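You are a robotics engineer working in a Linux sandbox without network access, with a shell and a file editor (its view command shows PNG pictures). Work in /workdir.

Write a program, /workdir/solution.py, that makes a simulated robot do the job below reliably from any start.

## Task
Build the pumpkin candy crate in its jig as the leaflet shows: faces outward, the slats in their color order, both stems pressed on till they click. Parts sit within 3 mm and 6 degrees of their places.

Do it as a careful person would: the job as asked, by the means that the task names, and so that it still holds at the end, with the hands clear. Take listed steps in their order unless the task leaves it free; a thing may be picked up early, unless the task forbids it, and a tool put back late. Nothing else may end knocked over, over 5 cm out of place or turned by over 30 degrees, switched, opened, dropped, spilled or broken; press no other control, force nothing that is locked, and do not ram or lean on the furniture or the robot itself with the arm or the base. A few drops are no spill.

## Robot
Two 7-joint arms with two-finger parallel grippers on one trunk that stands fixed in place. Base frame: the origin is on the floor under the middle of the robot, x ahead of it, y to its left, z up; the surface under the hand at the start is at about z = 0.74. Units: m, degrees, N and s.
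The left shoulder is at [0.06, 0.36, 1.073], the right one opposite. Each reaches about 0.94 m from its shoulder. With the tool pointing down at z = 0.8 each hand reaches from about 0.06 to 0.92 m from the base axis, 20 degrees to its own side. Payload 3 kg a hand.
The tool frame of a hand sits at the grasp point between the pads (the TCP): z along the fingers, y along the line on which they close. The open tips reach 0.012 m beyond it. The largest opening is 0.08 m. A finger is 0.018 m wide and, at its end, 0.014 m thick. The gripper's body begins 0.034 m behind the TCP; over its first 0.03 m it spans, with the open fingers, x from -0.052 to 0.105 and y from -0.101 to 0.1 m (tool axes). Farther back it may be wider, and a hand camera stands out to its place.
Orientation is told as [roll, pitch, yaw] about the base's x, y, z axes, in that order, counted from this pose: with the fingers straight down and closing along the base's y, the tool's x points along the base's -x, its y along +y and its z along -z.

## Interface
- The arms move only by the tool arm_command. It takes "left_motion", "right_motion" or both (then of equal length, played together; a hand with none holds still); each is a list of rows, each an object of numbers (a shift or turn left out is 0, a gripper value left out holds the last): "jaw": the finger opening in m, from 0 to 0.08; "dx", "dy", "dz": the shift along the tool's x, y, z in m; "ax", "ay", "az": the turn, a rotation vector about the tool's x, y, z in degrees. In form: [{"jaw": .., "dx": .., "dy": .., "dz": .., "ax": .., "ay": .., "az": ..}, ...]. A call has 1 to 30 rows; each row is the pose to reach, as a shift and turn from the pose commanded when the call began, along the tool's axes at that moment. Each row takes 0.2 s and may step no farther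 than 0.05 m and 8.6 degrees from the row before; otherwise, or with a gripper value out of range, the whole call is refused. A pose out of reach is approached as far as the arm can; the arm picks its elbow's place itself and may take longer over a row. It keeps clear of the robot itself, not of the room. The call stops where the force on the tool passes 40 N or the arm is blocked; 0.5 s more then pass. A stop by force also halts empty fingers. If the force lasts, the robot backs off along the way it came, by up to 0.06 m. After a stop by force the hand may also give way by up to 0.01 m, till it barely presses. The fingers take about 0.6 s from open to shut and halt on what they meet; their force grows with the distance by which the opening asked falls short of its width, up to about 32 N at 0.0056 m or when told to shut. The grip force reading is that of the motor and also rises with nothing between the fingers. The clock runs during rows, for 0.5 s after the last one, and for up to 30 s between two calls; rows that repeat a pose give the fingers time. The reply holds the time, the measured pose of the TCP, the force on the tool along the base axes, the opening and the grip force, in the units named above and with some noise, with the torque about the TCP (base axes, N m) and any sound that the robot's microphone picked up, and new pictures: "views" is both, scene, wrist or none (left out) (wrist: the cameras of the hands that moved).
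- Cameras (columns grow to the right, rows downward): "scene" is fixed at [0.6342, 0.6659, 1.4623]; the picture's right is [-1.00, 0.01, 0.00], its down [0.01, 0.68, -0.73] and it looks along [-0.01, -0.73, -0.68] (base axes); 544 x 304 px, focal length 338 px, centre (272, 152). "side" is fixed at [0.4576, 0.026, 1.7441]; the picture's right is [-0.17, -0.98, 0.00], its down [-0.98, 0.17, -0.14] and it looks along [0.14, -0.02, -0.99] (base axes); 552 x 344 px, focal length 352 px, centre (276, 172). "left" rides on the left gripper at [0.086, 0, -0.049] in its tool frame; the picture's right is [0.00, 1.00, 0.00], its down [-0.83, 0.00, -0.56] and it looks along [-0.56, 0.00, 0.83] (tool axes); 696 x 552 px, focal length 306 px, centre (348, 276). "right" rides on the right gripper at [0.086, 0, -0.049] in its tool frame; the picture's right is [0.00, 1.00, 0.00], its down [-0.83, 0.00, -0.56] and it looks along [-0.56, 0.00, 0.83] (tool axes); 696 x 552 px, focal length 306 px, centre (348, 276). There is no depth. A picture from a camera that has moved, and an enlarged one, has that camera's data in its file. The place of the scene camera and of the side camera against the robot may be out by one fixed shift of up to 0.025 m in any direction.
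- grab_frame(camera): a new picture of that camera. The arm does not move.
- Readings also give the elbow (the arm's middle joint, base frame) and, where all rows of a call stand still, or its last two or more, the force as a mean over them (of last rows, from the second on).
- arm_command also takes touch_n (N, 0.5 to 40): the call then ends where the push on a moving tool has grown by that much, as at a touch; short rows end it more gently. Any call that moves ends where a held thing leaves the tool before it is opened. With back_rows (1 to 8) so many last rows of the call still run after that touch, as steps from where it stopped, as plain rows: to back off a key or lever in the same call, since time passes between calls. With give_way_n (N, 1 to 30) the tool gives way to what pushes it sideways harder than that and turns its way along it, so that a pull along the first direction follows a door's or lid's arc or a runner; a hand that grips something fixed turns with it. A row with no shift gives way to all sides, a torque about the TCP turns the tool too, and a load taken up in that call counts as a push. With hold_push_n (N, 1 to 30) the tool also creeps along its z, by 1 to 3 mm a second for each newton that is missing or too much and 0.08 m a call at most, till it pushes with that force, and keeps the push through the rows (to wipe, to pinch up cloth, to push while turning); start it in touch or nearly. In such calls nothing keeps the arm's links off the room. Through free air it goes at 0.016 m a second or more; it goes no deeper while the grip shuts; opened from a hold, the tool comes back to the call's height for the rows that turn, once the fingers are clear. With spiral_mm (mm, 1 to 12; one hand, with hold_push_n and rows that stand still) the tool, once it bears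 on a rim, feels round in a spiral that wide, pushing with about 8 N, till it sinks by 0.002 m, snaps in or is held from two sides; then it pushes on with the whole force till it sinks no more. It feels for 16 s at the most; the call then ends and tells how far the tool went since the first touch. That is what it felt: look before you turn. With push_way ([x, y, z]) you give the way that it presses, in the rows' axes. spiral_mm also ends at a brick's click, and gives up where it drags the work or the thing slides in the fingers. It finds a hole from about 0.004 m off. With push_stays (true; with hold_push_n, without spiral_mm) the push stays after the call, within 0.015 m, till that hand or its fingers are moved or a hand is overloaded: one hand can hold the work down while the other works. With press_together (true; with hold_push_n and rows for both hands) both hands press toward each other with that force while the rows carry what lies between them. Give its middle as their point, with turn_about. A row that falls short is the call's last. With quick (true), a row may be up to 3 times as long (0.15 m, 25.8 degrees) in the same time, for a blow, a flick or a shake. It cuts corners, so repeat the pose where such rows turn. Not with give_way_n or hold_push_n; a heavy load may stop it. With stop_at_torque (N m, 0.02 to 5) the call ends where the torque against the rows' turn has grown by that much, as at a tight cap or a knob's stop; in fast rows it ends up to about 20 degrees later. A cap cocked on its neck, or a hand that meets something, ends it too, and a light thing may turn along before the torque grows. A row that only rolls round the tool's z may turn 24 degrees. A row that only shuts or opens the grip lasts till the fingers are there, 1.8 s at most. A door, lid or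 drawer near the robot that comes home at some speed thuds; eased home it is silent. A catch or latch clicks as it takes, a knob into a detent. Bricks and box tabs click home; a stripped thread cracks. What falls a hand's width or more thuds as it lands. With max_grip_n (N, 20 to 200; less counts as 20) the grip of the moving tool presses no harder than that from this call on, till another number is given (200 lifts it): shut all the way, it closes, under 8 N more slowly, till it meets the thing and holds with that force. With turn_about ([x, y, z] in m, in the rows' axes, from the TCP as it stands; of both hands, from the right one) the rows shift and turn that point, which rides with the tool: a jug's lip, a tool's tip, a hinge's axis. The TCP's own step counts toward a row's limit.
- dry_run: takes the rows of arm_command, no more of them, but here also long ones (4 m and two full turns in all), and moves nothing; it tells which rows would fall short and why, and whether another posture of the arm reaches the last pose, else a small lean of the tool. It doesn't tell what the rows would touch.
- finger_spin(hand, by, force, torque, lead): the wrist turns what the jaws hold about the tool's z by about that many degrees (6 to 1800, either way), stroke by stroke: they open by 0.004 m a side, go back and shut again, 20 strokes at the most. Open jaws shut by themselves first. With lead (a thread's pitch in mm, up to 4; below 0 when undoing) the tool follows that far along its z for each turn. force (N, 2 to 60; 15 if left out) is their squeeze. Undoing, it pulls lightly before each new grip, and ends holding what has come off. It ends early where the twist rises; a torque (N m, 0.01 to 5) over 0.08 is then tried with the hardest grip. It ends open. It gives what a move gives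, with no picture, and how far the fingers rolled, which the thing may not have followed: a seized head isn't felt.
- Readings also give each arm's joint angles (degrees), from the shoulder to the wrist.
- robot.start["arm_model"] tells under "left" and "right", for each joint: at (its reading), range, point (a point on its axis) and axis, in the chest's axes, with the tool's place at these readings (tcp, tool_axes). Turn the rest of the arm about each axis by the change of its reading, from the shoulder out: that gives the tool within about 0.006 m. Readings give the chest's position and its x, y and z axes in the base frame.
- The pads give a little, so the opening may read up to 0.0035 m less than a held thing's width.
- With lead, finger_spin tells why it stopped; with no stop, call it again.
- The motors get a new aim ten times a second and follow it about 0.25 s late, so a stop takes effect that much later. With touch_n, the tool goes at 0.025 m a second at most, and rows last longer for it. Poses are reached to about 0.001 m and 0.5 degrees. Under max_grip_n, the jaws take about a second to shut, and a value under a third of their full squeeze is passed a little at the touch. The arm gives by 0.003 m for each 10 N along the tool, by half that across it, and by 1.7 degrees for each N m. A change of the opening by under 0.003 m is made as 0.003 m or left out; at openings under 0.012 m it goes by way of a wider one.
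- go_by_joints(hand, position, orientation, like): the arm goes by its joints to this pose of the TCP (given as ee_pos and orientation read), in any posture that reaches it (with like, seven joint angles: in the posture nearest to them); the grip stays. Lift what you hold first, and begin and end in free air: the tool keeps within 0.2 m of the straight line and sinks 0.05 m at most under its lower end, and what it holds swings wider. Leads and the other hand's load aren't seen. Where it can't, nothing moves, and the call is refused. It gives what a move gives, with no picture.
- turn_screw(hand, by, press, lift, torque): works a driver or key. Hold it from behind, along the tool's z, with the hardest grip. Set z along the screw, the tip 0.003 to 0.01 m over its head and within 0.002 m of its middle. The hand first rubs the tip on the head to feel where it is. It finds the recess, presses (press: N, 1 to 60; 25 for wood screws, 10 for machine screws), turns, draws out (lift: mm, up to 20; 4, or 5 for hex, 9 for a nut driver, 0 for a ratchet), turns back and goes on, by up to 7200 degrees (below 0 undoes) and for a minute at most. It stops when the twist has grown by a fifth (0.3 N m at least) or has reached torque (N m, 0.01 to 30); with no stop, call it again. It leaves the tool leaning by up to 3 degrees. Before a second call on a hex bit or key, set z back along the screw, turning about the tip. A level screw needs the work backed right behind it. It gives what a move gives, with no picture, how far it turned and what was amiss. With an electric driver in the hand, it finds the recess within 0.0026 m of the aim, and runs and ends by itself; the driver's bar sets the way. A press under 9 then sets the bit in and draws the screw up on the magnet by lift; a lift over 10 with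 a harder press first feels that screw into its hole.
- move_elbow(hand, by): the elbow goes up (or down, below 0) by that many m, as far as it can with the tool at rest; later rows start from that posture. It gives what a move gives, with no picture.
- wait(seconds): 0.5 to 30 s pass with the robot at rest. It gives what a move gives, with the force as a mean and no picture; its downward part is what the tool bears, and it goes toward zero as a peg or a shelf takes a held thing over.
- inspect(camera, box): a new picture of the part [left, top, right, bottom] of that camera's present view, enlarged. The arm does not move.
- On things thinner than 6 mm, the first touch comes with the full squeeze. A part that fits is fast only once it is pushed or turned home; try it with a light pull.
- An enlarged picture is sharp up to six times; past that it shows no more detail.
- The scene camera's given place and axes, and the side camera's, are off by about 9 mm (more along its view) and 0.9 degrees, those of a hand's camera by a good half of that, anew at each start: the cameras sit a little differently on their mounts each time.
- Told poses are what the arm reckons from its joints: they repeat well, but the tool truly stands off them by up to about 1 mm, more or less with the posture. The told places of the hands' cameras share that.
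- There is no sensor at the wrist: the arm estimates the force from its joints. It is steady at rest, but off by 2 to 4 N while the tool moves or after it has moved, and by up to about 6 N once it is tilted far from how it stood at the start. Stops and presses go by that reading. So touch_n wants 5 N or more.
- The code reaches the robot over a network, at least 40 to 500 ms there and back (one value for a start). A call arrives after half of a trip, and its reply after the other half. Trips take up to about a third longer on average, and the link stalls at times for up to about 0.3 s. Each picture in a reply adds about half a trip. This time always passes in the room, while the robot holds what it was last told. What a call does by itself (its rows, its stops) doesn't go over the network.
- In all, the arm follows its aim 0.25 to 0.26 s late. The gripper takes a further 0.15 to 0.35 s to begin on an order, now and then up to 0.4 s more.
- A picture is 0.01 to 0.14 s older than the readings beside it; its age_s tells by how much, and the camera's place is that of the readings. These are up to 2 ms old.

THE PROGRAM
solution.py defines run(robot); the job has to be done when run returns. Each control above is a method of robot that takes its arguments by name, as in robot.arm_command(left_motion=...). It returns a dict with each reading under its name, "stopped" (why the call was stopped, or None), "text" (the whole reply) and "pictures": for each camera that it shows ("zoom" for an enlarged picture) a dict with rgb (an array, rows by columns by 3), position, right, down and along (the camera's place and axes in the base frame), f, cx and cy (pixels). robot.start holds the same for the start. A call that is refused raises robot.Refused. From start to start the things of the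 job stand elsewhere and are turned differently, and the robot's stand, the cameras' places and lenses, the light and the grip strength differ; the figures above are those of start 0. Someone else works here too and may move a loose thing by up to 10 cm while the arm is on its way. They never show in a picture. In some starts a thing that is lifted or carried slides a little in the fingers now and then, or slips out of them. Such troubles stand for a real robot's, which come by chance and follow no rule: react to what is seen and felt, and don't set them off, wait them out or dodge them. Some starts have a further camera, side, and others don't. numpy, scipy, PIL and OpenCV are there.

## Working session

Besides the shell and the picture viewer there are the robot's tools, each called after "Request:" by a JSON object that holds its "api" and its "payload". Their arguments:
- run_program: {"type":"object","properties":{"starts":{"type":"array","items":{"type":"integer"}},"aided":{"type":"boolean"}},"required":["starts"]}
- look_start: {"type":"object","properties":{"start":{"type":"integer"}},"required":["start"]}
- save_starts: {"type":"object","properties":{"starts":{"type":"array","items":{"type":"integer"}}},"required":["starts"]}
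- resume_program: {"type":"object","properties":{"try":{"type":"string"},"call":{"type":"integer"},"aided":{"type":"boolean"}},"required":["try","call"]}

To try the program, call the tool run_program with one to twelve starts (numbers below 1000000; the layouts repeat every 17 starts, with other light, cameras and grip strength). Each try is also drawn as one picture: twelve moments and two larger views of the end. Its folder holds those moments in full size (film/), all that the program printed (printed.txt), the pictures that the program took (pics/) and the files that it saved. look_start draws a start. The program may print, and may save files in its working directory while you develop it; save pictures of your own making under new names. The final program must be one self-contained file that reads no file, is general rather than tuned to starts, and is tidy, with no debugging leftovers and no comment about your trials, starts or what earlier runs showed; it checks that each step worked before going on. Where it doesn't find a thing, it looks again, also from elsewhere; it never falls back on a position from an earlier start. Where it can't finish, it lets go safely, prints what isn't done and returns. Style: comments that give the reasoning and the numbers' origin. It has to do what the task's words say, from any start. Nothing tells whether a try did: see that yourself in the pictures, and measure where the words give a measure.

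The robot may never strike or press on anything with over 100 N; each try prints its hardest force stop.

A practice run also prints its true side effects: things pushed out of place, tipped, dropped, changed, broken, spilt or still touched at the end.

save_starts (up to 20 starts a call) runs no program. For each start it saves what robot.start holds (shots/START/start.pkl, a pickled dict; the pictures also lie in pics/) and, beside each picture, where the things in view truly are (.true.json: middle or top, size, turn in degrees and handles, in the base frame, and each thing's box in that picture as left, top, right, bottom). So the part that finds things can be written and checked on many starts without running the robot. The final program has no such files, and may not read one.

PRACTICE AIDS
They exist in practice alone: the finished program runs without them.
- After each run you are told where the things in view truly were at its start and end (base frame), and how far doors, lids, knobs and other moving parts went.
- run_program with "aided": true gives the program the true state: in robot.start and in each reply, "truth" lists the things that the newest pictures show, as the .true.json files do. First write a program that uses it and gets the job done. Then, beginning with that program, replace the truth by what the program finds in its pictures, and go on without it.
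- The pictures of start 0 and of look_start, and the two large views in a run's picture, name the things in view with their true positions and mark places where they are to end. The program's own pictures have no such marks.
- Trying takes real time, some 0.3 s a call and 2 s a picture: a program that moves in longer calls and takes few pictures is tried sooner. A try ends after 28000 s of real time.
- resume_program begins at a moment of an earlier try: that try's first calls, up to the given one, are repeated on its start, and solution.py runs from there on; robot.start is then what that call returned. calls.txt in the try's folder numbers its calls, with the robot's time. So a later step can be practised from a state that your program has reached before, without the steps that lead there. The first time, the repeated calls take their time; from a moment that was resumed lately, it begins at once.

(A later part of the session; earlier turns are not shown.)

```bash
cd /workdir && sed -n 272,400p src/f_job.py
```

```text
    def guesses(self, part, views, spot, likely):
        """Poses that the part may have near the spot: the likely ones, then some by its traces, well apart."""
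        traces, tried = [Traces(view, part, self.scene()) for view in views], []

        def allowed(poses):
            fresh = [((poses[:, :3, :3] * T[:3, :3]).sum((1, 2)) < 1 + 2 * np.cos(np.radians(30)))
                     | (np.linalg.norm(poses[:, :3, 3] - put(T, part.middle), axis=1) > part.size / 3) for T in tried]
            return (np.linalg.norm(poses[:, :3, 3] - spot, axis=1) < part.size + 30) & np.all(fresh, axis=0)

        yield from [T for T in likely if T is not None and allowed(T[None])[0]]
        for _ in range(2 if part in self.stems else 4):
            T = track_down(part, traces, allowed)
            tried += [T @ turn for turn in part.kind.turns]
            yield T

    def recognise(self, part, views, spot, slots):
        """Puts the part's model where its edges fit best near the spot. Gives the support, or 0 if it isn't there."""
        start = part.T

        def tried(T):
            seen, T = self.try_pose(part, views, T, LOOSE_PLAY)
            if any(part.near(twin.world, 5) for twin in self.scene(part) if twin.shape is part.shape):
                return 0, T
            # A true fit neither hovers nor cuts into anything, though it may lie on a thing that isn't modelled.
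            if not any(part.near(slot, 3) for slot in slots):
                seen -= 0.04 * np.clip(abs(clearance([part], self.scene(part))) - 2.5, 0, 5)
            return seen, T

        best = SEEN, start
        for T in self.guesses(part, views, spot, [start, *slots]):
            best = max(best, tried(T), key=itemgetter(0))
            if best[0] > SURE:
                break
        for doubles in part.kind.doubles if best[0] > SEEN else []:
            best = max(best, *[tried(best[1] @ double) for double in doubles], key=itemgetter(0))
        part.lost = best[0] < FOUND
        part.T = start if part.lost else best[1]
        return 0 if part.lost else best[0]

    def find(self, part, seats=(), views=None):
        """Finds a part that may lie anywhere and anyhow: by its traces from afar, then by its edges from near."""
        slots = [*part.homes, *[seat.where() for seat in seats]]
        for spot in self.spots(part, views):
            for _ in range(2):  # if it turns out to lie at the pictures' edge, they are taken anew
                part.lost, near = True, self.close_ups(spot, part.size + 30)
                best = len(near) > 1 and self.recognise(part, near, spot, slots)
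                if not best or np.hypot(*(part.centre - spot)[:2]) < 50:
                    break
                spot = part.centre
            if best:
                part.play, seen = REST_PLAY, part.T
                # Shadows can bend the fit of a thin part, so its height and slope are taken from what it rests on.
                for _ in range(3):
                    part.rest(self.scene(part))
                if self.settle(part, near, REST_PLAY) < best - 0.06:
                    part.T, part.play = seen, LOOSE_PLAY
                if part in self.ends:
                    self.find_face(part, near)
                return part.level()
        raise Trouble('it is nowhere to be seen')

    # ------------------------------------------------------------ moving a part

    def grasp(self, part, arm, grip):
        """Looks at the part once more from 60 mm off, and closes the fingers on it."""
        giver = self.holder(part)
        part.failed.append(part.world @ grip.T)  # till it has worked
        self.travel(arm, backed(part.world @ grip.T, 60), grip.opening)
        if giver:
            self.measure_held(part)
        else:
            self.confirm(part, arm, part.play)
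        goal = part.world @ grip.T
        arm.move(backed(goal, 45))
        there = arm.feel_down(goal)
        # A stem that is met at a slant turns between the pads, to as little as its girth of 22. The pads give by 3.5.
        least = (22 if part in self.stems else grip.width) - 4
        if there and part in self.stems:
            arm.pinch(least)
        elif there:
            arm.set_jaws(0)
        if not there or not least < arm.opening < grip.width + 4:
            self.let_go(arm, grip, 60)
            part.lost = not giver
            raise Trouble('the fingers did not close on it')
        part.failed.pop()
        if giver:
            giver.unload()
        arm.load, arm.grip = part, replace(grip, T=grip.T @ pose(roll=-grip.skew), skew=0)
        part.T, part.parent = inv(arm.grip.T), arm.tool

    def pick(self, part, plan):
        self.grasp(part, plan.arm, plan.grip)
        plan.arm.move(raised(plan.arm.tool.world, 25), step=6)

    def let_go(self, arm, grip, distance):
        arm.unload()
        arm.set_jaws(grip.opening)
        arm.move(backed(arm.tool.world, distance), step=10)

    def hand_over(self, part, plan):
        giver = self.other(plan.arm)
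        self.travel(giver, plan.start @ inv(part.T))
        self.grasp(part, plan.arm, plan.grip)
        giver.set_jaws(giver.grip.opening)
        giver.move(giver.tool.world @ pose(z=-70), step=10)
        self.park(giver)

    def push(self, part, arm, T, shift):
        part.failed.append(T)  # till it has worked
        self.travel(arm, backed(T, 40), 0)
        there = arm.feel_down(T)
        begun = arm.tool.world
        if there and not arm.move(shift @ begun, step=4, touch=12):
            part.failed.pop()
        way = shift[:3, 3] / np.linalg.norm(shift[:3, 3])
        gone = max(0, (arm.tool.world - begun)[:3, 3] @ way - 4)
        part.T, part.lost = pose(*gone * way) @ part.T, True
        arm.move(backed(pose(*-2 * way) @ arm.tool.world, 50), step=5, touch=15)

    def patches(self, part, spots):
        """Seats at those of the (pose, cost) spots on the board that leave room round the part."""
        others = [body for body in self.scene(part) if body.shape not in (BOARD, TABLE)]
        return [Seat(T.copy, 15, 0, cost=cost + (15 - gap) / 2, turns=[pose()])
                for T, cost in spots if (gap := clearance([Body(T, part.shape)], others, 15)) > 4]

    def lay_bys(self, stem):
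        """Seats on the board at which a hand will have room to lean in over the stem's top and stand it up."""
```

```bash
cd /workdir && cat src/e_plan.py
```

```text
# ---------------------------------------------------------------- choosing a hand and a grip

@dataclass(eq=False)
class Seat:
    """Where a part belongs, and some heights above that."""
    where: callable
    clear: float  # from here up it is free of everything
    entry: float  # here it begins to mate
    drops: tuple = (0,)  # here it may be let go, if the hand has no room to follow it all the way
    lead: tuple = None  # from the seat to a spot beside the crate, up to which the part is carried low
    cost: float = 0.0
    turns: list = None  # in which the part may sit there, if not in all of its own


@dataclass
class Plan:
    """A hand that takes a part at its starting pose, and may bring it to a seat."""
    arm: Arm
    grip: Grip
    start: np.ndarray
    cost: float
    seat: Seat = None
    turn: np.ndarray = None
    drop: float = 0.0
    giver: Arm = None  # the hand that it is taken from

    def goal(self, height=0.0):
        return raised(self.seat.where() @ self.turn, height)


def strain(arm, T):
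    """A cost for working at T: near full stretch, near the last joint's stops or leaning far, the arm is less exact."""
    if T[2, 2] > -0.3 or arm.sign * T[1, 3] < -240:  # beyond that the other hand is parked
        return np.inf
    slack, turned = min(arm.slack(T), arm.slack(raised(T, 90))), arm.lean_and_yaw(T)[2]
    if slack < 2 or turned > 155:
        return np.inf
    return 0.25 * max(0, 30 - slack) + 0.05 * max(0, turned - 110) + 25 * max(0, T[2, 2] + 0.65)


def meeting(giver, held, taken, swing):
    """The pose for a part between two hands with these grips: before the robot, each hand leaning to its own side."""
    a, b = held[:3, 2], taken[:3, 2]
    down = a + b + 1e-6
    across = put(taken, (0, 0, -200)) - put(held, (0, 0, -200))  # from wrist to wrist
    ahead = np.cross(down, across) * -giver.sign + 1e-6
    axes = np.array([ahead, np.cross(ahead, down), -down])
    T = np.eye(4)
    T[:3, :3] = axes / np.linalg.norm(axes, axis=1, keepdims=True)
    return pose(*put(giver.stand.T, (-170, 0, 150)), yaw=swing) @ T @ pose(*-(held + taken)[:3, 3] / 2)


def meetings(giver, held, takers):
    """The plans for those of the (arm, grip) pairs that are not the giver's to take a part from it."""
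    for (taker, grip), swing in product(takers, (0, -35, 35)):
        if taker is not giver and held.T[:3, 2] @ grip.T[:3, 2] > -0.8:  # else neither could point downward
            T = meeting(giver, held.T, grip.T, swing)
            if (cost := grip.cost + abs(swing) / 10 + strain(giver, T @ held.T) + strain(taker, T @ grip.T)) < np.inf:
                yield Plan(taker, grip, T, cost, giver=giver)


def squeeze(held, plan):
    """A cost for the lack of room between two hands, as one comes for the part and the other withdraws."""
    given, taken, gap = plan.start @ held.T, plan.start @ plan.grip.T, 20
    for A, B in [(given @ pose(z=-d), taken) for d in (0, 25, 50)] + [(given, backed(taken, d)) for d in (20, 40, 60)]:
        gap = clearance(hand(Body(A), held.opening), hand(Body(B), plan.grip.opening), gap)
        if gap < 5:
            return np.inf
    return (20 - gap) / 3


class Planner:
    """Finds the cheapest way to move one part among the given bodies. The costs only rank the ways."""

    def __init__(self, part, bodies, gap=Grip.gap, daring=False):
        """If daring, it takes a plate with the hand rolled off its faces, or a stem even from end to end."""
        self.part, self.bodies = part, bodies
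        skews = (-45, -30, -15, 15, 30, 45) if daring and part.kind.axis is None else (0,)
        self.grips = [replace(grip, T=turn @ grip.T @ pose(roll=skew), cost=grip.cost + abs(skew) / 5, skew=skew)
                      for grip, turn, skew in product(part.kind.grips, part.kind.turns, skews)]
        if part.kind.name == 'stem':  # however it lies, it can be pinched from above
            for yaw, roll in product(range(0, 180, 15), (0, -20, 20)):
                frame = inv(part.world) @ pose(*part.centre, roll=roll, yaw=yaw)
                # From the flange's rim to the top's is 33. A wider grip bears on the peg's tip, which may glance off.
                self.grips += [replace(grip, cost=grip.cost + 1 + abs(roll) / 4, true=False)
                               for grip in stem_grips(frame) if daring or grip.width < 33.5]
        for grip in self.grips:
            grip.gap = 12 if grip.skew else gap

    def untried(self, T):
        """What has failed once is not tried again."""
        return not any((apart(T, failed) < (8, 20)).all() for failed in self.part.failed)

    def gap(self, T, opening, *more):
        """The narrowest gap, up to 5 mm, round a hand on its way to or from T."""
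        gap = 5
        for distance in (0, 15, 35, 60, 90):
            if gap > 0:
                gap = clearance(hand(Body(backed(T, distance)), opening), [*self.bodies, *more], gap)
        return gap

    def crowding(self, grip, T):
        """A cost for the lack of room for a hand that takes or leaves the part at T."""
        shut_fingers = hand(Body(T @ grip.T), grip.width)[:2]
        if clearance(shut_fingers, self.bodies, 1) < 0:
            return np.inf
        gap = self.gap(T @ grip.T, grip.opening, Body(T, self.part.shape))
        return 1.5 * (5 - gap) if gap > 0 else np.inf

    def takings(self, arms):
        """The plans that only take the part from where it is. A round one can always be met level from its sides."""
        start, slant = self.part.world, np.inf if self.part.kind.axis is None else 0.35
        grips = [grip for grip in self.grips if self.untried(T := start @ grip.T) and abs(T[2, 1]) < slant]
        return [Plan(arm, grip, start, cost) for arm, grip in product(arms, grips)
                if (cost := grip.cost + strain(arm, start @ grip.T)) < np.inf]

    def placings(self, plan, seats):
        """The plans that carry this one on to a seat."""
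        arm, here = plan.arm, plan.start @ plan.grip.T
        seats = [seat for seat in seats if plan.grip.true or not seat.entry]
        for seat, turn in [(seat, turn) for seat in seats for turn in seat.turns or self.part.kind.turns]:
            there = seat.where() @ turn @ plan.grip.T
            if (cost := plan.cost + seat.cost + strain(arm, there)) < np.inf:
                spin = abs(arm.lean_and_yaw(here)[1] - arm.lean_and_yaw(there)[1])
                cost += 0.03 * spin + 0.003 * apart(here, there)[0]
                for drop in seat.drops:
                    yield replace(plan, cost=cost + 0.75 * drop, seat=seat, turn=turn, drop=drop)

    def cheapest(self, plans, room, seats=None, finishers=None):
        """The best of the plans, once room and reach are checked; room gives the cost of taking the part by a plan.

        With seats, it has to go on to one of them. With finishers, one of those has to be able to take over.
        """
        best, limit, known = None, np.inf, {}
        ways = [(way, plan) for plan in plans for way in ([plan] if seats is None else self.placings(plan, seats))]
        for way, plan in sorted(ways, key=lambda pair: pair[0].cost):
            if way.cost >= limit:
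                break
            if id(plan) not in known:
                known[id(plan)] = room(plan)
            here = way.start @ way.grip.T
            cost, poses = way.cost + known[id(plan)], [] if way.arm.load else [backed(here, 60), here, raised(here, 40)]
            if cost < limit and seats:
                cost += self.crowding(way.grip, way.goal(way.drop))
                poses += [way.goal(height) @ way.grip.T for height in (way.seat.clear + 15, way.drop)]
            if (cost < limit and (finishers is None or self.passes_on(way, finishers)) and way.arm.reaches(*poses)
                    and (not way.giver or way.giver.reaches(way.start @ inv(self.part.T)))):
                best, limit = replace(way, cost=cost), cost
        return best

    def fetch(self, arms, seats=None, finishers=None):
        """The plan to take the part from where it lies."""
        return self.cheapest(self.takings(arms), lambda plan: self.crowding(plan.grip, plan.start), seats, finishers)

    def place(self, arm, seats):
        """The plan for the hand that holds the part, as it really sits in the fingers."""
        held = replace(arm.grip, T=inv(self.part.T))
        return self.cheapest([Plan(arm, held, self.part.world, 0)], lambda plan: 0, seats)

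    def relay(self, giver, taker, seats=None, finishers=None):
        """The plan for the other hand to take the part over in the air."""
        held = replace(giver.grip, T=inv(self.part.T))

        def room(plan):
            cost = squeeze(held, plan)
            return cost + self.crowding(plan.grip, plan.start) if cost < np.inf else cost

        return self.cheapest(meetings(giver, held, product([taker], self.grips)), room, seats, finishers)

    def finishers(self, arms, seats):
        """Up to twelve grips of each hand with which it could seat the part, in each of the part's turns."""
        found, kind = [], self.part.kind
        for arm in arms:
            ways = [way for grip in kind.grips for way in self.placings(Plan(arm, grip, np.eye(4), grip.cost), seats)
                    if way.drop == max(way.seat.drops)]
            ways.sort(key=attrgetter('cost'))
            roomy = (way.grip for way in ways if self.crowding(way.grip, way.goal(way.drop)) < np.inf)
            found += [(arm, replace(grip, T=turn @ grip.T)) for grip in islice(roomy, 12) for turn in kind.turns]
        return found

    def passes_on(self, plan, finishers):
        """Whether one of the finishers could take the part over from this plan's grip, with 8 mm between the hands."""
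        return any(squeeze(plan.grip, relay) < 4 for relay in meetings(plan.arm, plan.grip, finishers))

    def pushers(self, way):
        """Poses for shut fingertips 4 mm behind the part's tail, where they meet it, and a cost for how they stand."""
        middle, X, across = self.part.centre, put(self.part.T, self.part.shape.points), np.cross(way, (0, 0, 1))
        in_line = X[np.abs((X - middle) @ across) < 14]  # with the tips, as they push at its middle
        tail = in_line[in_line @ way < (in_line @ way).min() + 3]
        back = middle + way * ((tail @ way).min() - middle @ way) + across * ((tail - middle) @ across).mean()
        heading = np.degrees(np.arctan2(way[1], way[0]))
        for yaw, roll, pitch, aside in product(range(0, 360, 90), TILTS + (-45, 45), (0, -20, 20), range(-10, 11, 5)):
            R = pose(roll=roll, pitch=pitch, yaw=heading) @ pose(yaw=yaw) @ DOWN
            tips = put(R, box(18, 31, (6, 12)))
            x, y, _ = back + aside * across - tips.mean(0) - way * (4 + (tips @ way).max() - tips.mean(0) @ way)
            T = pose(x, y, tail[:, 2].min() + 2.5 - tips[:, 2].min()) @ R
            for idle in (4, 9, 14):  # they may pass over a thin tail, such as a peg, and only catch hold farther on
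                if clearance(hand(Body(pose(*(idle + 6) * way) @ T), 0)[:2], [self.part], 0) < -2:
                    yield T, pose(*idle * way) @ T, 20 * R[2, 2] + (abs(aside) + idle) / 2
                    break

    def sliding_ways(self):
        """The level ways, along the part or along the crate's walls, in which it would slide and not roll."""
        part, ways = self.part, []
        X, axes = put(part.T, part.shape.corners), np.vstack([part.T[:3, :3].T, np.eye(3)])
        for axis in np.vstack([axes, -axes]):
            way = axis * (1, 1, 0) / (np.hypot(*axis[:2]) + 1e-9)
            rolls = abs(way @ axes[0]) < 0.85 if part.kind.name == 'dowel' else np.ptp(X @ way) < np.ptp(X[:, 2]) + 2
            if abs(axis[2]) < 0.5 and (part.kind.name == 'stem' or not rolls) and all(way @ w < 0.999 for w in ways):
                ways.append(way)
        return ways

    def shove(self, arms):
        """A push that slides a hemmed-in part to where it can be taken: the arm, its first pose, and its shift."""
        part, start, best = self.part, self.part.T, (np.inf, None)

        def overlap(T):
            return -clearance([Body(raised(T, 1.5), part.shape)], self.bodies, 0)

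        for way in self.sliding_ways():
            pushers = [(T, met, effort, self.gap(T, 0, part))
                       for T, met, effort in self.pushers(way) if self.untried(T)]
            plans = [None]
            for distance in range(10, 131, 10):
                end, shift = pose(*way * distance) @ start, pose(*way * (distance - 5))
                pushers = [(T, met, effort, clearance(hand(Body(shift @ met), 0), self.bodies, gap))
                           for T, met, effort, gap in pushers if gap > 1.5]
                # The best pusher has room all the way, and also as it is drawn out again.
                ranked = [(effort - 2 * gap + strain(arm, T) + strain(arm, shift @ met), arm, T, shift @ met)
                          for (T, met, effort, gap), arm in product(pushers, arms) if gap > 1.5]
                blocked = overlap(end) > overlap(start) + 2
                if not ranked or blocked or put(end, part.middle)[0] < -240:  # keep it off the table's edge
                    break
                part.T = end
                plans.append(self.fetch(arms))
                part.T = start
                # The push ends between two places where it can be taken, or at least at one. Else it is made long.
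                costs = [plan.cost if plan else 100 - distance / 4 for plan in plans[-2:]]
                cost = max(costs) + costs[1] + distance / 8
                for effort, arm, T, goal in sorted(ranked, key=itemgetter(0)) if cost < best[0] else []:
                    if effort < np.inf and self.gap(goal, 0) > 1.5 and arm.reaches(T, goal):
                        best = cost, (arm, T, goal @ inv(T))
                        break
        return best[1]
```

```bash
cd /workdir && cat src/d_arm.py; cat dev/sim.py
```

```text
# ---------------------------------------------------------------- the arms

def hand(tool, opening):
    """The bodies of a hand on this frame: two fingers, the palm, the wrist."""
    return [Body(pose(yaw=yaw) @ pose(y=opening / 2), FINGER, tool) for yaw in (0, 180)] + [
        Body(np.eye(4), shape, tool) for shape in (PALM, WRIST)]


def aimed(target, heading, slope, distance):
    """The tool's pose whose camera looks at the target from so far, toward the heading and down the slope."""
    camera = pose(*target, yaw=heading) @ pose(pitch=slope - 55.8) @ DOWN @ pose(roll=-34.2, yaw=90)
    return camera @ pose(z=-distance) @ inv(MOUNT)


class Arm:
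    """One arm with its hand and camera. Every move is reckoned from where the tool was last seen to be."""

    def __init__(self, robot, side, stand):
        self.robot, self.side, self.stand = robot, side, stand
        self.sign = 1 if side == 'left' else -1
        start = robot.start
        shoulder = start['arm_model'][side]['point'][0] @ np.array(start['chest axes']) + start['chest position']
        self.shoulder = 1000 * shoulder - AHEAD
        self.lens, self.mount = start['pictures'][side], Body(MOUNT)
        self.tool, self.load, self.grip, self.clicks = Body(np.eye(4)), None, None, 0
        self.note(start)
        self.easy_posture = self.joints

    def note(self, reply):
        """Takes in a reply's readings. The tool rides on the told pose, offset by what the pictures last showed."""
        position, orientation = np.array(reply[self.side + '_ee_pos']), reply[self.side + '_orientation']
        told = pose(*(1000 * position - AHEAD), *orientation) @ DOWN
        self.tool = Body(self.tool.T, parent=Body(told, parent=self.stand))
        self.joints, self.opening = reply[self.side + '_joint angles'], 1000 * reply[self.side + '_gripper_width']
        self.clicks += 'snap' in str(reply.get('heard'))
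        if self.load:
            self.load.parent = self.tool

    def hand(self):
        return hand(self.tool, self.opening)

    def slack(self, T):
        """How much farther the arm could stretch with the tool at T.

        By the arm model the last joint crosses 207 behind the TCP, the wrist lies 88 beside
        that, and the arm is 719 long from shoulder to wrist.
        """
        x, y, z = put(inv(T) @ self.stand.T, self.shoulder)
        return 719 - np.hypot(np.hypot(x, y) - 88, z + 207)

    def drawn_in(self, T, slack):
        """The pose, shifted level toward the shoulder if it leaves the arm less than this slack."""
        way = (put(self.stand.T, self.shoulder) - T[:3, 3]) * (1, 1, 0)
        return pose(*way / np.linalg.norm(way) * max(0, slack - self.slack(T))) @ T

    def lean_and_yaw(self, T):
        """Splits the tool's orientation into a lean off the vertical and a yaw on the last joint's range."""
        x, y, z = T[:3, 2]
        lean = np.array([y, -x, 0]) * np.degrees(np.arctan2(np.hypot(x, y), -z)) / (np.hypot(x, y) + 1e-12)
        level = nudge(np.r_[0, 0, 0, -lean]) @ T @ DOWN
        x, y, _ = T[:3, 3] - put(self.stand.T, self.shoulder)
        # The last joint stands mid-range with the hand turned 45 inward of the arm's heading.
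        middle = np.degrees(np.arctan2(y, x)) - 45 * self.sign
        turned = (np.degrees(np.arctan2(level[1, 0], level[0, 0])) - middle + 180) % 360 - 180
        return lean, middle + turned, abs(turned)

    def line(self, A, B, step=40, turn=8):
        """The poses on the straight way from A to B, at most a step and a turn apart (a row may take 50 and 8.6)."""
        a, b = (np.r_[T[:3, 3], lean, yaw] for T in (A, B) for lean, yaw, _ in [self.lean_and_yaw(T)])
        angle = np.linalg.norm((b - a)[3:6]) + abs((b - a)[6])
        n = int(np.ceil(max(np.linalg.norm((b - a)[:3]) / step, angle / turn, 1e-3)))
        return [nudge(v[:6]) @ pose(yaw=v[6]) @ DOWN for v in np.linspace(a, b, n + 1)[1:]]

    def rows(self, start, poses, jaw=None):
        """The poses as the robot takes them: shifts in m and turns, from the start and in its axes."""
        shifts = [offset(start, T) / (1000, 1000, 1000, 1, 1, 1) for T in poses]
        rows = [dict(zip(('dx', 'dy', 'dz', 'ax', 'ay', 'az'), shift.tolist())) for shift in shifts]
        return {self.side + '_motion': rows if jaw is None else [dict(row, jaw=jaw / 1000) for row in rows]}

    def reaches(self, *poses):
        """Asks the robot whether the arm could pass through these poses in turn."""
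        way = [T for A, B in zip((self.tool.world,) + poses, poses) for T in self.line(A, B, 400, 60)]
        return not any('fall short' in key for key in self.robot.dry_run(**self.rows(self.tool.world, way[:30])))

    def follow(self, poses, jaw=None, touch=None):
        """Runs through the poses and lets the arm settle. Tells whether a touch of so many N cut that short."""
        poses = [self.tool.world] + poses + poses[-1:] * 3  # the arm follows its aim 0.25 s late
        guard = {'touch_n': touch} if touch else {}
        for i in range(0, len(poses) - 1, 22):  # 22 rows keep a call's turn under half a circle
            reply = self.robot.arm_command(**self.rows(poses[i], poses[i + 1:i + 23], jaw), **guard)
            self.note(reply)
            stopped = reply['stopped'] or ''
            if self.load and ('left the tool' in stopped or self.opening < 2):
                self.load.lost = True
                self.unload()
                self.set_jaws(self.grip.opening)  # the fingers may have shut on it where it landed
                raise Trouble('it slipped from the fingers')
            if touch and 'as was asked' in stopped:
                return True
            if stopped:
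                raise Trouble(f'the {self.side} arm was {stopped}')
            if any('out of reach' in key for key in reply) and (apart(self.tool.world, poses[-1]) > 4).any():
                raise NoWay(f'the {self.side} arm fell short')
        return False

    def move(self, T, step=20, **options):
        return self.follow(self.line(self.tool.world, T, step), **options)

    def set_jaws(self, opening):
        self.follow([self.tool.world] * 2, jaw=opening)  # with the settling rows, time for the fingers' whole way

    def pinch(self, least):
        """Shuts the fingers in their smallest steps of 3 mm, on something that is at least so wide.

        Shut at once, they would shoot a badly met cone off the table.
        """
        for opening in np.arange(self.opening - 3.3, least - 4, -3.3):
            self.set_jaws(opening)
            if self.opening > opening + 1.5:
                return self.set_jaws(0)

    def go_by_joints(self, T, like):
        told = inv(self.stand.T) @ T @ inv(DOWN)
        orientation = Rotation.from_matrix(told[:3, :3]).as_euler('xyz', degrees=True)
        with suppress(self.robot.Refused):
            self.note(self.robot.go_by_joints(hand=self.side, position=((told[:3, 3] + AHEAD) / 1000).tolist(),
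                                              orientation=orientation.tolist(), like=np.array(like).tolist()))

    def straighten(self):
        """The first and third joints creep against each other from move to move. This unwinds them before one stops."""
        if abs(self.joints[2]) > 15 or abs(self.joints[4]) > 90:
            self.go_by_joints(self.tool.parent.world, np.multiply(self.joints, (0, 1, 0, 1, 0, 1, 1)))

    def untangle(self):
        """Frees a wrist that has wound up against a stop: straight up without turning, then on by the joints."""
        with suppress(NoWay):
            self.move(self.drawn_in(raised(self.tool.world, max(0, 300 - self.tool.world[2, 3])), 5))
        if self.tool.world[2, 3] > 220:  # by the joints the tool may sink 50, and the crate is 140 high
            self.go_by_joints(pose(-200, 280 * self.sign, 350, yaw=-45 * self.sign) @ DOWN, self.easy_posture)

    def unload(self):
        if self.load:
            self.load.ride_on(None)
        self.load = None

    def travel(self, goal, obstacles, jaw=None, land=True):
        """Goes up, across and, if it is to land, down to the goal; no higher than keeps it 12 mm from everything."""
        start, ghost = self.tool.world, Body(np.eye(4))
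        moving = hand(ghost, self.opening) + ([] if jaw is None else hand(ghost, jaw)[:2])
        slack = min(3, self.slack(start), self.slack(goal))
        if self.load:
            moving.append(Body(self.load.T, self.load.shape, ghost))

        def free(T, gap=12):
            ghost.T = self.drawn_in(T, slack)
            return clearance(moving, obstacles, gap) >= gap

        def tight(leg):
            return not all(free(T, 5) for T in self.line(*leg, 10))

        def routes(back, top):
            A, B = (raised(T, max(0, top - T[2, 3])) for T in (start, goal))
            yield [A, pose(x=-back) @ A, pose(x=-back) @ B, B] if back else [A, B]  # round by the robot, or straight
            if self.load and not back:  # a part that slips should not fall far: it may stay lower turning last or first
                shift = pose(*(B - A)[:3, 3])
                yield from ([A, T, B] for T in (shift @ A, inv(shift) @ B)
                            if self.slack(T) > 20 and self.lean_and_yaw(T)[2] < 150)

        heights = np.arange(min(start[2, 3], goal[2, 3]), 420, 15)
        for corners in chain.from_iterable(starmap(routes, product((0, 80, 160), heights))):
            legs = list(zip([start] + corners, corners + [goal]))
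            if all(map(free, corners)) and all(free(T) for A, B in legs[1:-1] for T in self.line(A, B, 15)):
                break
        else:
            raise NoWay(f'there is no free way for the {self.side} hand')
        # Where the way up or down is tight it is felt out. Each corner is repeated, or the arm would cut it.
        for careful, stretch in groupby(legs if land else legs[:-1], tight):
            way = [T for A, B in stretch for T in self.line(A, B, 20 if self.load else 40) + [B]]
            if self.follow([self.drawn_in(T, slack) for T in way], jaw, touch=15 if careful else None):
                raise NoWay(f'the {self.side} hand has met something')

    def feel_down(self, goal):
        """Lowers the fingers to the goal beside a part. Tells whether they got there."""
        if self.move(goal, step=5, touch=12):  # the tips may just have met what a thin part lies on
            self.move(backed(self.tool.world, 1.5))
        return apart(self.tool.world, goal)[0] < 4

    def picture(self, points, hands):
        """A picture enlarged to the points, up to the six times that stay sharp."""
        whole = View(self.lens, self.tool, self.mount, [])
        uv = whole.pixels(points).clip(0, whole.size)
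        size = whole.size * np.clip((np.ptp(uv, axis=0) / whole.size).max(), 1 / 6, 1)
        corner = ((uv.min(0) + uv.max(0) - size) / 2).clip(0, whole.size - size)
        reply = self.robot.inspect(camera=self.side, box=[round(v) for v in np.r_[corner, corner + size]])
        return View(reply['pictures']['zoom'], self.tool, self.mount, hands)


# paper robot: python3 dev/sim.py kind first last   (planner + routes only, random resting poses)
exec(open('/workdir/dev/off.py').read())
import warnings, io, contextlib; warnings.filterwarnings('ignore')
LOG=[]; JOB=[None]
def follow(a,poses,jaw=None,touch=None):
    j=JOB[0]
    if jaw is not None: a.opening=jaw if jaw or not getattr(a,'want',0) else a.want
    worst=9
    for T in poses:
        if a.slack(T)<-1: LOG.append('REACH')
        a.tool=Body(np.eye(4),parent=Body(T))
        if a.load: a.load.parent=a.tool
        if j.check: worst=min(worst,clearance(a.hand(),j.scene(j.part)+j.other(a).hand(),2))
    if worst<-0.5: LOG.append(f'HIT{worst:.0f}')
    return False
Arm.follow=follow; Arm.pinch=lambda a,l:a.set_jaws(0); Arm.straighten=lambda a:None
def wrap(name,tag):
    f=getattr(Job,name)
    def g(j,*a): LOG.append(tag(*a)); return f(j,*a)
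    setattr(Job,name,g)
_g=Job.grasp
def grasp(j,part,arm,grip):
    arm.want=grip.width
    try: _g(j,part,arm,grip)
    finally: arm.want=0
Job.grasp=grasp
wrap('pick',lambda p,pl:f'pick{pl.arm.side[0]}{pl.grip.width:.0f}'); wrap('hand_over',lambda p,pl:f'hand{pl.grip.width:.0f}'); wrap('insert',lambda p,pl:'ins'); wrap('set_down',lambda a:'lay'); wrap('push',lambda p,a,T,s:f'push{np.linalg.norm(s[:3,3]):.0f}')
if hasattr(Job,'drag'): wrap('drag',lambda p,a,T,s:f'drag{np.linalg.norm(s[:3,3]):.0f}')
Job.measure=lambda j,*a:True; Job.watch=lambda j,*a:True; Job.press=lambda j,*a:None; Job.regroup=lambda j:j.park(*j.arms)
def find(j,part,*a):
    part.lost=False
    for _ in range(6): part.rest(j.scene(part))
    part.level()
Job.find=find
_T=Trouble.__init__
def tr(s,*a): _T(s,*a); LOG.append('!'+a[0][:22]); 
Trouble.__init__=tr
def stage(y0,k):
    j=JOB[0]=fakejob(y0); j.check=False; j.part=None
    j.slats=[j.slats[i] for i in (5,2,0,3,1,4)]
    j.stems[0].T=pose(-155,122,-6); j.stems[1].T=pose(-190,-85,BOARD_Z)@pose(10)@LYING
    for s in j.stems: s.lost=False
    order=[(p,seats[i],seats) for parts,seats in j.steps() for i,p in enumerate(parts)]
    for p,seat,_ in order[:k]: p.T=seat.where(); j.placed[p]=seat
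    j.park(*j.arms); j.part=order[k][0]; j.check=True
    return j,order[k][0],[s for s in order[k][2] if s not in j.placed.values()]
def dropped(j,part,rng,seats):
    a,b=put(part.world,part.middle),put(seats[0].where(),part.middle)
    while 1:
        xy=(a+(b-a)*rng.random()**1.5)[:2]+rng.normal(size=2)*45
        R={'end':[pose(roll=90),pose(roll=-90)],'divider':[pose(roll=90),pose(roll=-90)],'slat':[pose(roll=90)],'dowel':[pose()],'stem':[LYING]}[part.kind.name]
        R=pose(yaw=rng.uniform(0,360) if part.kind.name not in('slat','dowel') else 90+rng.normal()*30)@R[rng.integers(len(R))]; R[:3,3]=0
        for z in range(-24,14,3):
            part.T=pose(*xy,z)@R@pose(*-part.middle)
            part.T=raised(part.T,z-put(part.T,part.shape.corners)[:,2].min())
            if clearance([part],j.scene(part),1)>0: break
        else: continue
        try:
            for _ in range(8): part.rest(j.scene(part))
        except Exception: continue
        if clearance([part],j.scene(part),1)>-1 and xy[0]>-290: return part.level()
KS={'end':(0,1),'slat':(2,3,4,5,6,7),'divider':(8,9),'dowel':(10,),'stem':(11,12)}
def run_case(kind,n,T=None,y0=None,k=None):
    rng=np.random.default_rng(n); y1=rng.choice([-90,-40,10,60]); k1=rng.choice(KS[kind]); y0=y1 if y0 is None else y0; k=k1 if k is None else k
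    j,part,seats=stage(y0,k)
    if T is None: dropped(j,part,rng,seats)
    elif np.ndim(T): part.T=T; part.level()
    LOG.clear(); t=time.time(); c=put(part.T,part.middle).round(); s=[round(v) for v in six(part.T)]
    _take=j.take_for_seat
    def take(p,s):
        if sum(l.startswith('!no hand') for l in LOG)>=1 or len(LOG)>12: raise RuntimeError
        return _take(p,s)
    try:
        with contextlib.redirect_stdout(io.StringIO()): j.deliver(part,seats,take)
        r='ok  '
    except (Trouble,RuntimeError): r='FAIL'
    print(r,kind,n,f'y0={y0} k={k}',s,f'{time.time()-t:.0f}s',' '.join(LOG[:14]),flush=True)
    return j,part
if __name__=='__main__' and len(sys.argv)>3:
    for n in range(int(sys.argv[2]),int(sys.argv[3])): run_case(sys.argv[1],n)
```

```bash
cd /workdir && cat src/b_model.py; cat dev/risk_before.txt; cat dev/ed.py
```

```text
# ---------------------------------------------------------------- the kit and the hands
# Sizes are measured from calibrated close-up pictures, to about 0.3 mm where parts mate.

DOWN = pose(pitch=180)  # the tool with its fingers straight down, closing along y
BOARD_Z, TABLE_Z = -20, -29
# The middle of the search for the kit, in the robot's frame: amid its work space, over the table's top at 740.
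AHEAD = np.array([750, 0, 740 - TABLE_Z])

# The floor and the rack each have a mortise for each end and a slot for each divider.
MORTISE, SLOT = (30.5, 10.5), (25.4, 3.4)
FLOOR = Shape(*slotted((-62, 62), (-105, 105), (BOARD_Z, 0),
                       [(0, s * y, *size) for y, size in ((82, MORTISE), (24, SLOT)) for s in (-1, 1)]))
RACK = Shape(*slotted((-190, 70), (-304.5, -160.5), (BOARD_Z, -2),
                      [(x, y, *size) for x, size in ((15, MORTISE), (-145, SLOT)) for y in (-190, -275)]))
BOARD = Shape(box((-210, 110), 660, (TABLE_Z, BOARD_Z)))
CLEATS = Shape(*[cleat * (s, s, 1) for s in (-1, 1)
                 for cleat in (box((62.5, 76.5), 164, (BOARD_Z, -8)), box(86, (105.5, 119.5), (BOARD_Z, -8)))])
# The slats wait on edge in two notched rails, the dowel in two forks, and the stems in two blocks.
NOTCHES = np.arange(-175, 36, 42)
TEETH = np.reshape(sorted([-196, *NOTCHES - 3.4, *NOTCHES + 3.4, 56]), (-1, 2))
RAILS = Shape(*[box(xs, (y - 9, y + 9), zs) for y in (179, 291)
                for xs, zs in [((-196, 56), (BOARD_Z, -17))] + [(tooth, (-17, -7)) for tooth in TEETH]])
RESTS = Shape(*[box((a, b), (y - 7, y + 7), (BOARD_Z, top)) for y in (-50, 50)
                for a, b, top in ((-172, -162.4, -3), (-162.4, -149.6, -10), (-149.6, -140, -3))],
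              *[box((-167, -143), (y - 12, y + 12), (BOARD_Z, -7)) for y in (-122, 122)])
CRATE = Shape(box(150, 184, (0, 112)))  # the room that the finished crate takes up
TABLE = Shape(box((-330, 400), 1400, (TABLE_Z - 30, TABLE_Z)))

# An end stands on its shoulder with its face toward +y. Its back has two grooves for the slats
# and a notch for the dowel, all 9 deep; its top has the stem's hole.
PUMPKIN = [(58, 0), (69, 26), (73.4, 39.5), (74.8, 54), (72.8, 70), (67.5, 82.5), (59.7, 93.8), (51.4, 101),
           (44.6, 106), (34, 110), (20, 112), (6.4, 112)]
END = Shape(slab(mirrored(PUMPKIN), -1, 10), box(60, 20, (-15, 0)), box(12.8, (-10, -1), (0, 98.5)),
            *[slab([(s * x, z) for x, z in piece], -10, -1) for s in (-1, 1)
              for piece in (PUMPKIN[:8] + [(51.4, 0)], PUMPKIN[8:] + [(6.4, 0), (44.6, 0)])])
STEM_HOLE = pose(0, 4.5, 112)
SLAT = Shape(np.vstack([box(160, 6, 24), box(158, 4, 26)]))
DIVIDER = Shape(slab(mirrored([(42.5, 0), (42.5, 63), (35.5, 70)]), -3, 3), box(50, 6, (-15, 0)), paint=-0.1)
DOWEL = Shape(lathe((5, -80), (6, -79), (6, 79), (5, 80))[:, [2, 1, 0]])
STEM = Shape(lathe((2.2, -10), (3, -9), (3, 0)), lathe((13, 0), (13, 3), (8.5, 6)),
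             lathe((8.5, 6), (7.5, 26), (6, 28)), paint=-0.1)
LYING = pose(z=13.3, pitch=103, yaw=180)  # a stem at rest on the rims of its flange and top

# The paints and woods, as the logarithms of red over green and of blue over green.
TINTS = {'end': (0.64, -0.62), 'divider': (0.12, -0.18), 'dowel': (0.21, -0.37), 'stem': (-0.18, -0.5),
         'black slat': (0.14, -0.15), 'green slat': (-0.15, -0.52), 'purple slat': (0.31, 0.26)}

# The hand in its tool frame, from its description and pictures: palm, one finger, and camera and wrist behind.
PALM = Shape(box(38, 202, (-105, -35)))
FINGER = Shape(np.vstack([box(18, (0, 14), (11, 12)), box(21, (0, 25), (-35, -20))]))
WRIST = Shape(box((-52, -19), 32, (-80, -45)),
              slab([(71, -63), (97, -50), (109, -69), (85, -82)], -15, 15),
              slab([(19, -93), (19, -101), (80, -69), (80, -77)], -6, 6),
              lathe((31, -92), (31, -108)), lathe((44, -108), (60, -125), (60, -260)))
MOUNT = pose(86, 0, -49, roll=-34.2, yaw=90)  # the hand camera, before it is calibrated


@dataclass(eq=False)
class Grip:
    """A way to hold a part: the tool's pose on it, the width between the pads, and how unwelcome it is."""
    T: np.ndarray
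    width: float
    cost: float = 0.0
    true: bool = True  # whether the part keeps its pose as the pads close on it
    gap: float = 7  # on each side of the part, as the fingers go past it
    skew: float = 0  # how far the hand is rolled off the part's faces; the pads turn the part by that as they close

    @property
    def opening(self):
        return min(self.width + 2 * self.gap, 80)


def grips(width, spots, tilts, frame=np.eye(4), true=True):
    """Grips that close along the frame's y at the (x, z, cost) spots, with the camera on either side."""
    return [Grip(frame @ pose(x, 0, z, pitch=tilt) @ pose(yaw=yaw) @ DOWN, width, cost + 0.1 * abs(tilt), true)
            for (x, z, cost), tilt, yaw in product(spots, tilts, (0, 180))]


def stem_grips(frame):
    """Grips on a fallen stem, closing along this frame's y. It is stubby enough for the pads to span it any way."""
    y, slant = put(inv(frame), STEM.corners)[:, 1], np.degrees(np.arcsin(min(abs(frame[2, 1]), 1)))
    frame, width, cost = frame @ pose(y=(y.min() + y.max()) / 2), np.ptp(y), slant / 15
    found = grips(width, [(0, z, cost + z / 8) for z in (2.5, 5.5, 10)], range(-45, 46, 15), frame, slant < 1)
    if slant < 1:  # by the flange alone, where something stands beside the rest
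        flange = put(inv(frame), (0, 0, 1.5))[0]
        found += grips(width, [(k * flange, 5.5, 1 + k) for k in (0.8, 1.4)], range(-30, 31, 15), frame, False)
    for side in (-1, 1):  # by the very tips, for the farthest reach
        found += grips(width, [(6 * side, 5.5, cost + 4)], [45 * side], frame, False)
    return found


def rim_grips(shape, width):
    """Grips on a fallen plate's two faces, at whichever part of its rim stands out."""
    found = []
    for angle in range(45, 316, 45):
        frame = pose(z=(shape.low + shape.high)[2] / 2, pitch=angle)
        X = put(inv(frame), shape.corners)
        x, _, z = X[X[:, 2] > X[:, 2].max() - 1].mean(0)
        found += grips(width, [(x, z - 12, 10), (x, z, 14)], (0, -20, 20, -40, 40), frame)
    return found


def flat_grips(width, spot, heights):
    """Grips for a plate that lies on either face, across a spot at which it is narrow enough for the jaws."""
    return [grip for roll, z in product((90, -90), heights)
            for grip in grips(width, [(0, z, 10 + z / 2)], STEEP_TILTS, spot @ pose(roll=roll) @ pose(yaw=90))]


TILTS, STEEP_TILTS = (0, -10, 10, -20, 20, -30, 30), range(-60, 61, 15)
TENON = pose(z=-11.5)
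# A grip costs more as the pads get less of the part, or take it farther off its middle.
END_GRIPS = (grips(20, [(0, 89, 0), (0, 93, 2), (0, 99, 5)], TILTS + (-40, 40))
             + rim_grips(END, 20) + flat_grips(60, TENON, (3, 6, 11)))
# The hand follows a slat down between the ends only if it holds it off the middle, with its camera over one of them.
# One that lies flat is taken by its edges, also off the middle, which leaves room for the other hand.
SLAT_GRIPS = (grips(6, [(x, z, x / 20 + z - 9) for x in (0, 20, 32, 41, 47) for z in (9, 12)], range(-20, 21, 5))
              + grips(6, [(68, 9, 8), (68, 15, 12)], range(-45, 46, 15))
              + grips(6, [(70, 0, 8), (79, 0, 12)], (60, 75, 90))
              + grips(26, [(x, z, 8 + abs(x - 50) / 10 + z / 2) for x in (0, 25, 50, 72) for z in (5, 10, 13)],
                      STEEP_TILTS, pose(roll=90)))
# The palm cannot sink below the ends' tops, so a divider is held by the upper 9 mm of its rim.
DIVIDER_GRIPS = (grips(6, [(x, 73, x / 20) for x in (0, 12, 22)], TILTS[:5]) + rim_grips(DIVIDER, 6)
                 + flat_grips(50, TENON, (5, 10, 13)) + flat_grips(70, pose(36, 0, 35, pitch=90), (5, 10, 13)))
# Beside the crate the palm has room only past its ends, so a dowel that lies there is taken by its tip.
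DOWEL_GRIPS = (grips(12, [(x, z, x / 10 + z - 1) for x in (0, 25, 50, 62, 68, 74) for z in (1, 7.5)], TILTS)
               + grips(12, [(x, z, x / 10 + z) for x in (62, 68, 74) for z in (3, 7.5)], (-60, -45, -38, 38, 45, 60)))
# A hand that leans toward a lying stem's top can stand it up; most other grips only serve to lay it elsewhere.
RIGHTING_GRIPS = grips(25, [(-6, 17, 0)], (-58, -66))
STEM_GRIPS = (grips(23, [(0, 21, 0)], TILTS[:3]) + grips(25, [(0, 19, 3)], (-20, -32, -45))
              + RIGHTING_GRIPS + stem_grips(inv(LYING) @ pose(-10, 0, 11)))


@dataclass
class Kind:
    """What all parts of one shape have in common."""
    name: str
    shape: Shape
    grips: list
    turns: list  # the turns after which the part is the same as before
    doubles: list  # sets of turns after which it only looks much the same
    axis: int = None  # of a round part


def wheeled(height, *angles):
    """Turns of a part in its own plane, about the point at this height."""
    return [pose(z=height, pitch=angle) @ pose(z=-height) for angle in angles]


HALF_TURN = [pose(), pose(yaw=180)]
KINDS = {kind.name: kind for kind in (
    Kind('end', END, END_GRIPS, [pose()], [wheeled(56, 180)]),
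    Kind('slat', SLAT, SLAT_GRIPS, HALF_TURN + [pose(roll=180), pose(pitch=180)], []),
    Kind('divider', DIVIDER, DIVIDER_GRIPS, HALF_TURN, [wheeled(27.5, 90, 180, 270), wheeled(35, 180)]),
    Kind('dowel', DOWEL, DOWEL_GRIPS, HALF_TURN, [], axis=0),
    Kind('stem', STEM, STEM_GRIPS, [pose(yaw=a) for a in range(0, 360, 30)], [], axis=2))}

# A play tells how far a pose may be off, as standard deviations: along x, y and z, then about them.
RACK_PLAY = (1, 1, 0.3, 0.5, 0.5, 1)  # in its slot on the board
REST_PLAY = (1.5, 1.5, 0.2, 0.3, 0.3, 3)  # on a known surface
LOOSE_PLAY = (1.5, 1.5, 1.5, 3, 3, 3)  # anyhow, after a rough search
SEAT_PLAY = (0.5, 0.5, 0.2, 0.2, 0.2, 0.5)  # the joints of the kit have about 0.5 mm to either side
DROP_PLAY = (0.6, 0.6, 2, 0.8, 0.8, 0.4)  # let go in its joint, it may have stuck on the way down
GRIP_PLAY = (2.5, 0.4, 2.5, 0.5, 3, 0.5)  # a held part can slide and pivot between the pads, but hardly across them
FIRM_PLAY = (0.01, 0.4, 0.01, 0.5, 0.01, 0.5)  # the same, where too little of it shows to tell a slide or pivot
ARM_PLAY = (0.8, 0.8, 0.8, 0.1, 0.1, 0.1)  # the tool stands up to 1 mm off its told pose
MOUNT_PLAY = (3, 3, 6, 0.5, 0.5, 0.5)  # a hand camera's given place is off most along its view


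class Part(Body):
    """A piece of the kit, at the pose where it was last seen or is now held."""

    def __init__(self, kind, *homes):
        """homes are the slots in which it may wait. A stem may lie anywhere, so it begins as lost."""
        self.kind, self.homes, self.lost = KINDS[kind], homes, kind == 'stem'
        super().__init__(None if self.lost else homes[0], self.kind.shape)
        self.middle = self.shape.extremes(60, self.shape.paint).mean(0)
        self.size = (self.shape.high - self.shape.low).max()
        self.failed = []  # the tool's poses at which the fingers did not get hold of it
        self.play = LOOSE_PLAY if self.lost else RACK_PLAY
        self.rename(kind)

    def rename(self, name):
        self.name, self.tint = name, TINTS.get(name)

    @property
    def centre(self):
        return put(self.world, self.middle)

    def level(self):
        """Rolls the model of a round part about its axis, till its y lies level as its grips expect."""
        k, R = self.kind.axis, self.T[:3, :3]
        if k is not None and abs(R[2, k]) < 0.99:
            y = np.cross((0, 0, 1), R[:, k])
            self.T[:3, :3] = Rotation.align_vectors([R[:, k], y], np.eye(3)[[k, 1]])[0].as_matrix()

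    def rest(self, bodies):
        """Lets the model sink, and tip by up to 8 degrees, till its middle is as low as the bodies under it allow."""
        X, middle = put(self.T, self.shape.points[::2]), self.centre
        over = X + (0, 0, 5)
        room = np.min([body.meets(over, over - (0, 0, 1)) for body in bodies], axis=0).clip(0, 200) - 5
        lift = np.c_[np.ones(len(X)), np.radians(np.cross(X - middle, (0, 0, 1))[:, :2])]
        free = room > -4.9  # the others lie against a wall
        lowest = linprog((1, 0, 0), -lift[free], room[free], bounds=[(-8, 20), (-8, 8), (-8, 8)])
        if lowest.success:
            z, *tip = lowest.x
            self.T = nudge([*middle + (0, 0, z), *tip, 0]) @ pose(*-middle) @ self.T

    def miss(self, goal):
        """How far the corners that go in first, the lowest ones, are from where they would be at the goal."""
        there = put(goal, self.shape.corners)
        return (put(self.world, self.shape.corners) - there)[there[:, 2] < there[:, 2].min() + 1.5]

    def near(self, T, distance):
        return np.linalg.norm(put(T, self.middle) - self.centre) < distance

    def sits(self, goal):
        """Whether it is at the goal in any of its turns, with a margin on the task's 3 mm and 6 degrees."""
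        middle = pose(*self.middle)
        return any((apart(self.world @ middle, goal @ turn @ middle) < (2.6, 5)).all() for turn in self.kind.turns)


0 R16 6s l26>(0,-87 h149 n46 r6) l23>(0,86 h149 n26 r9)
total 175
total 205
1 R28 30s r39>(-112,-79 h66 n33 r7) r39>(-191,-85 h26 n31 r2) r25>(0,-86 h149 n44 r10) l23>(0,86 h149 n26 r9)
2 R30 25s r26>(-191,-85 h100 n36 r10) r25>(0,-86 h149 n44 r10) l23>(-0,86 h149 n26 r9)
3 R21 45s l39>(-191,-85 h25 n25 r1) l25>(-0,86 h149 n44 r10) r23>(0,-87 h149 n25 r9)
4 R25 59s r32>(-113,80 h85 n36 r2) r25>(0,-86 h149 n45 r9) r39>(-191,85 h40 n24 r6) l25>(-0,86 h149 n45 r9)
5 R1 239s r28>(-113,80 h41 n35 r1) l26>(-113,80 h15 n13 r0) l26>(-113,80 h15 n13 r0) l26>(-113,80 h15 n13 r0) l26>(-113,80 h15 n13 r0) r26>(-113,80 h15 n13 r0) r26>(-113,80 h15 n13 r0) r26>(-113,80 h15 n13 r0) 
6 R21 51s l23>(0,86 h149 n25 r8) r39>(-191,-85 h51 n40 r3) r25>(0,-86 h149 n44 r10)
7 R27 23s r23>(0,-87 h149 n36 r8) r26>(-191,-85 h22 n24 r8) l25>(-0,86 h149 n44 r10)
8 R32 24s r26>(-191,-85 h71 n44 r13) l25>(-0,86 h149 n44 r10) r23>(0,-87 h149 n36 r8)
9 R26 32s r38>(-191,85 h70 n30 r6) r25>(0,-86 h149 n44 r10) l23>(0,86 h149 n25 r9)
10 R27 24s r31>(-191,-84 h85 n30 r7) r25>(0,-86 h149 n42 r10) l23>(0,86 h149 n25 r9)
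11 R23 43s r32>(-113,-80 h55 n33 r1) r38>(-191,-85 h40 n29 r6) l25>(-0,86 h149 n44 r10) l26>(0,-87 h149 n46 r6)
12 R20 6s r23>(0,-87 h149 n36 r8) l25>(-0,86 h149 n43 r12)
13 R23 46s r23>(-0,-87 h149 n36 r8) r31>(-191,-86 h25 n29 r4) l25>(-0,86 h149 n42 r10)
14 R20 28s r30>(-113,80 h115 n44 r6) l23>(0,86 h149 n25 r8) l26>(0,-87 h149 n46 r6)
15 R26 24s l23>(0,86 h149 n25 r8) r33>(-191,84 h85 n36 r10) l25>(0,-87 h149 n46 r9)
16 R15 25s r26>(-113,-80 h70 n29 r2) l23>(0,86 h149 n25 r8) l26>(0,-87 h149 n46 r6)
A='src/a_geometry.py'; B='src/b_model.py'; C='src/c_vision.py'; D='src/d_arm.py'; P='src/e_plan.py'; F='src/f_job.py'; G='dev/dbg.py'
def sub(path, a, b, n=1):
    s=open(path).read(); assert a in s, (path,a); open(path,'w').write(s.replace(a,b,n))
def cut(path, a, b, new):
    s=open(path).read(); i=s.index(a); j=s.index(b,i); open(path,'w').write(s[:i]+new+s[j:])
```

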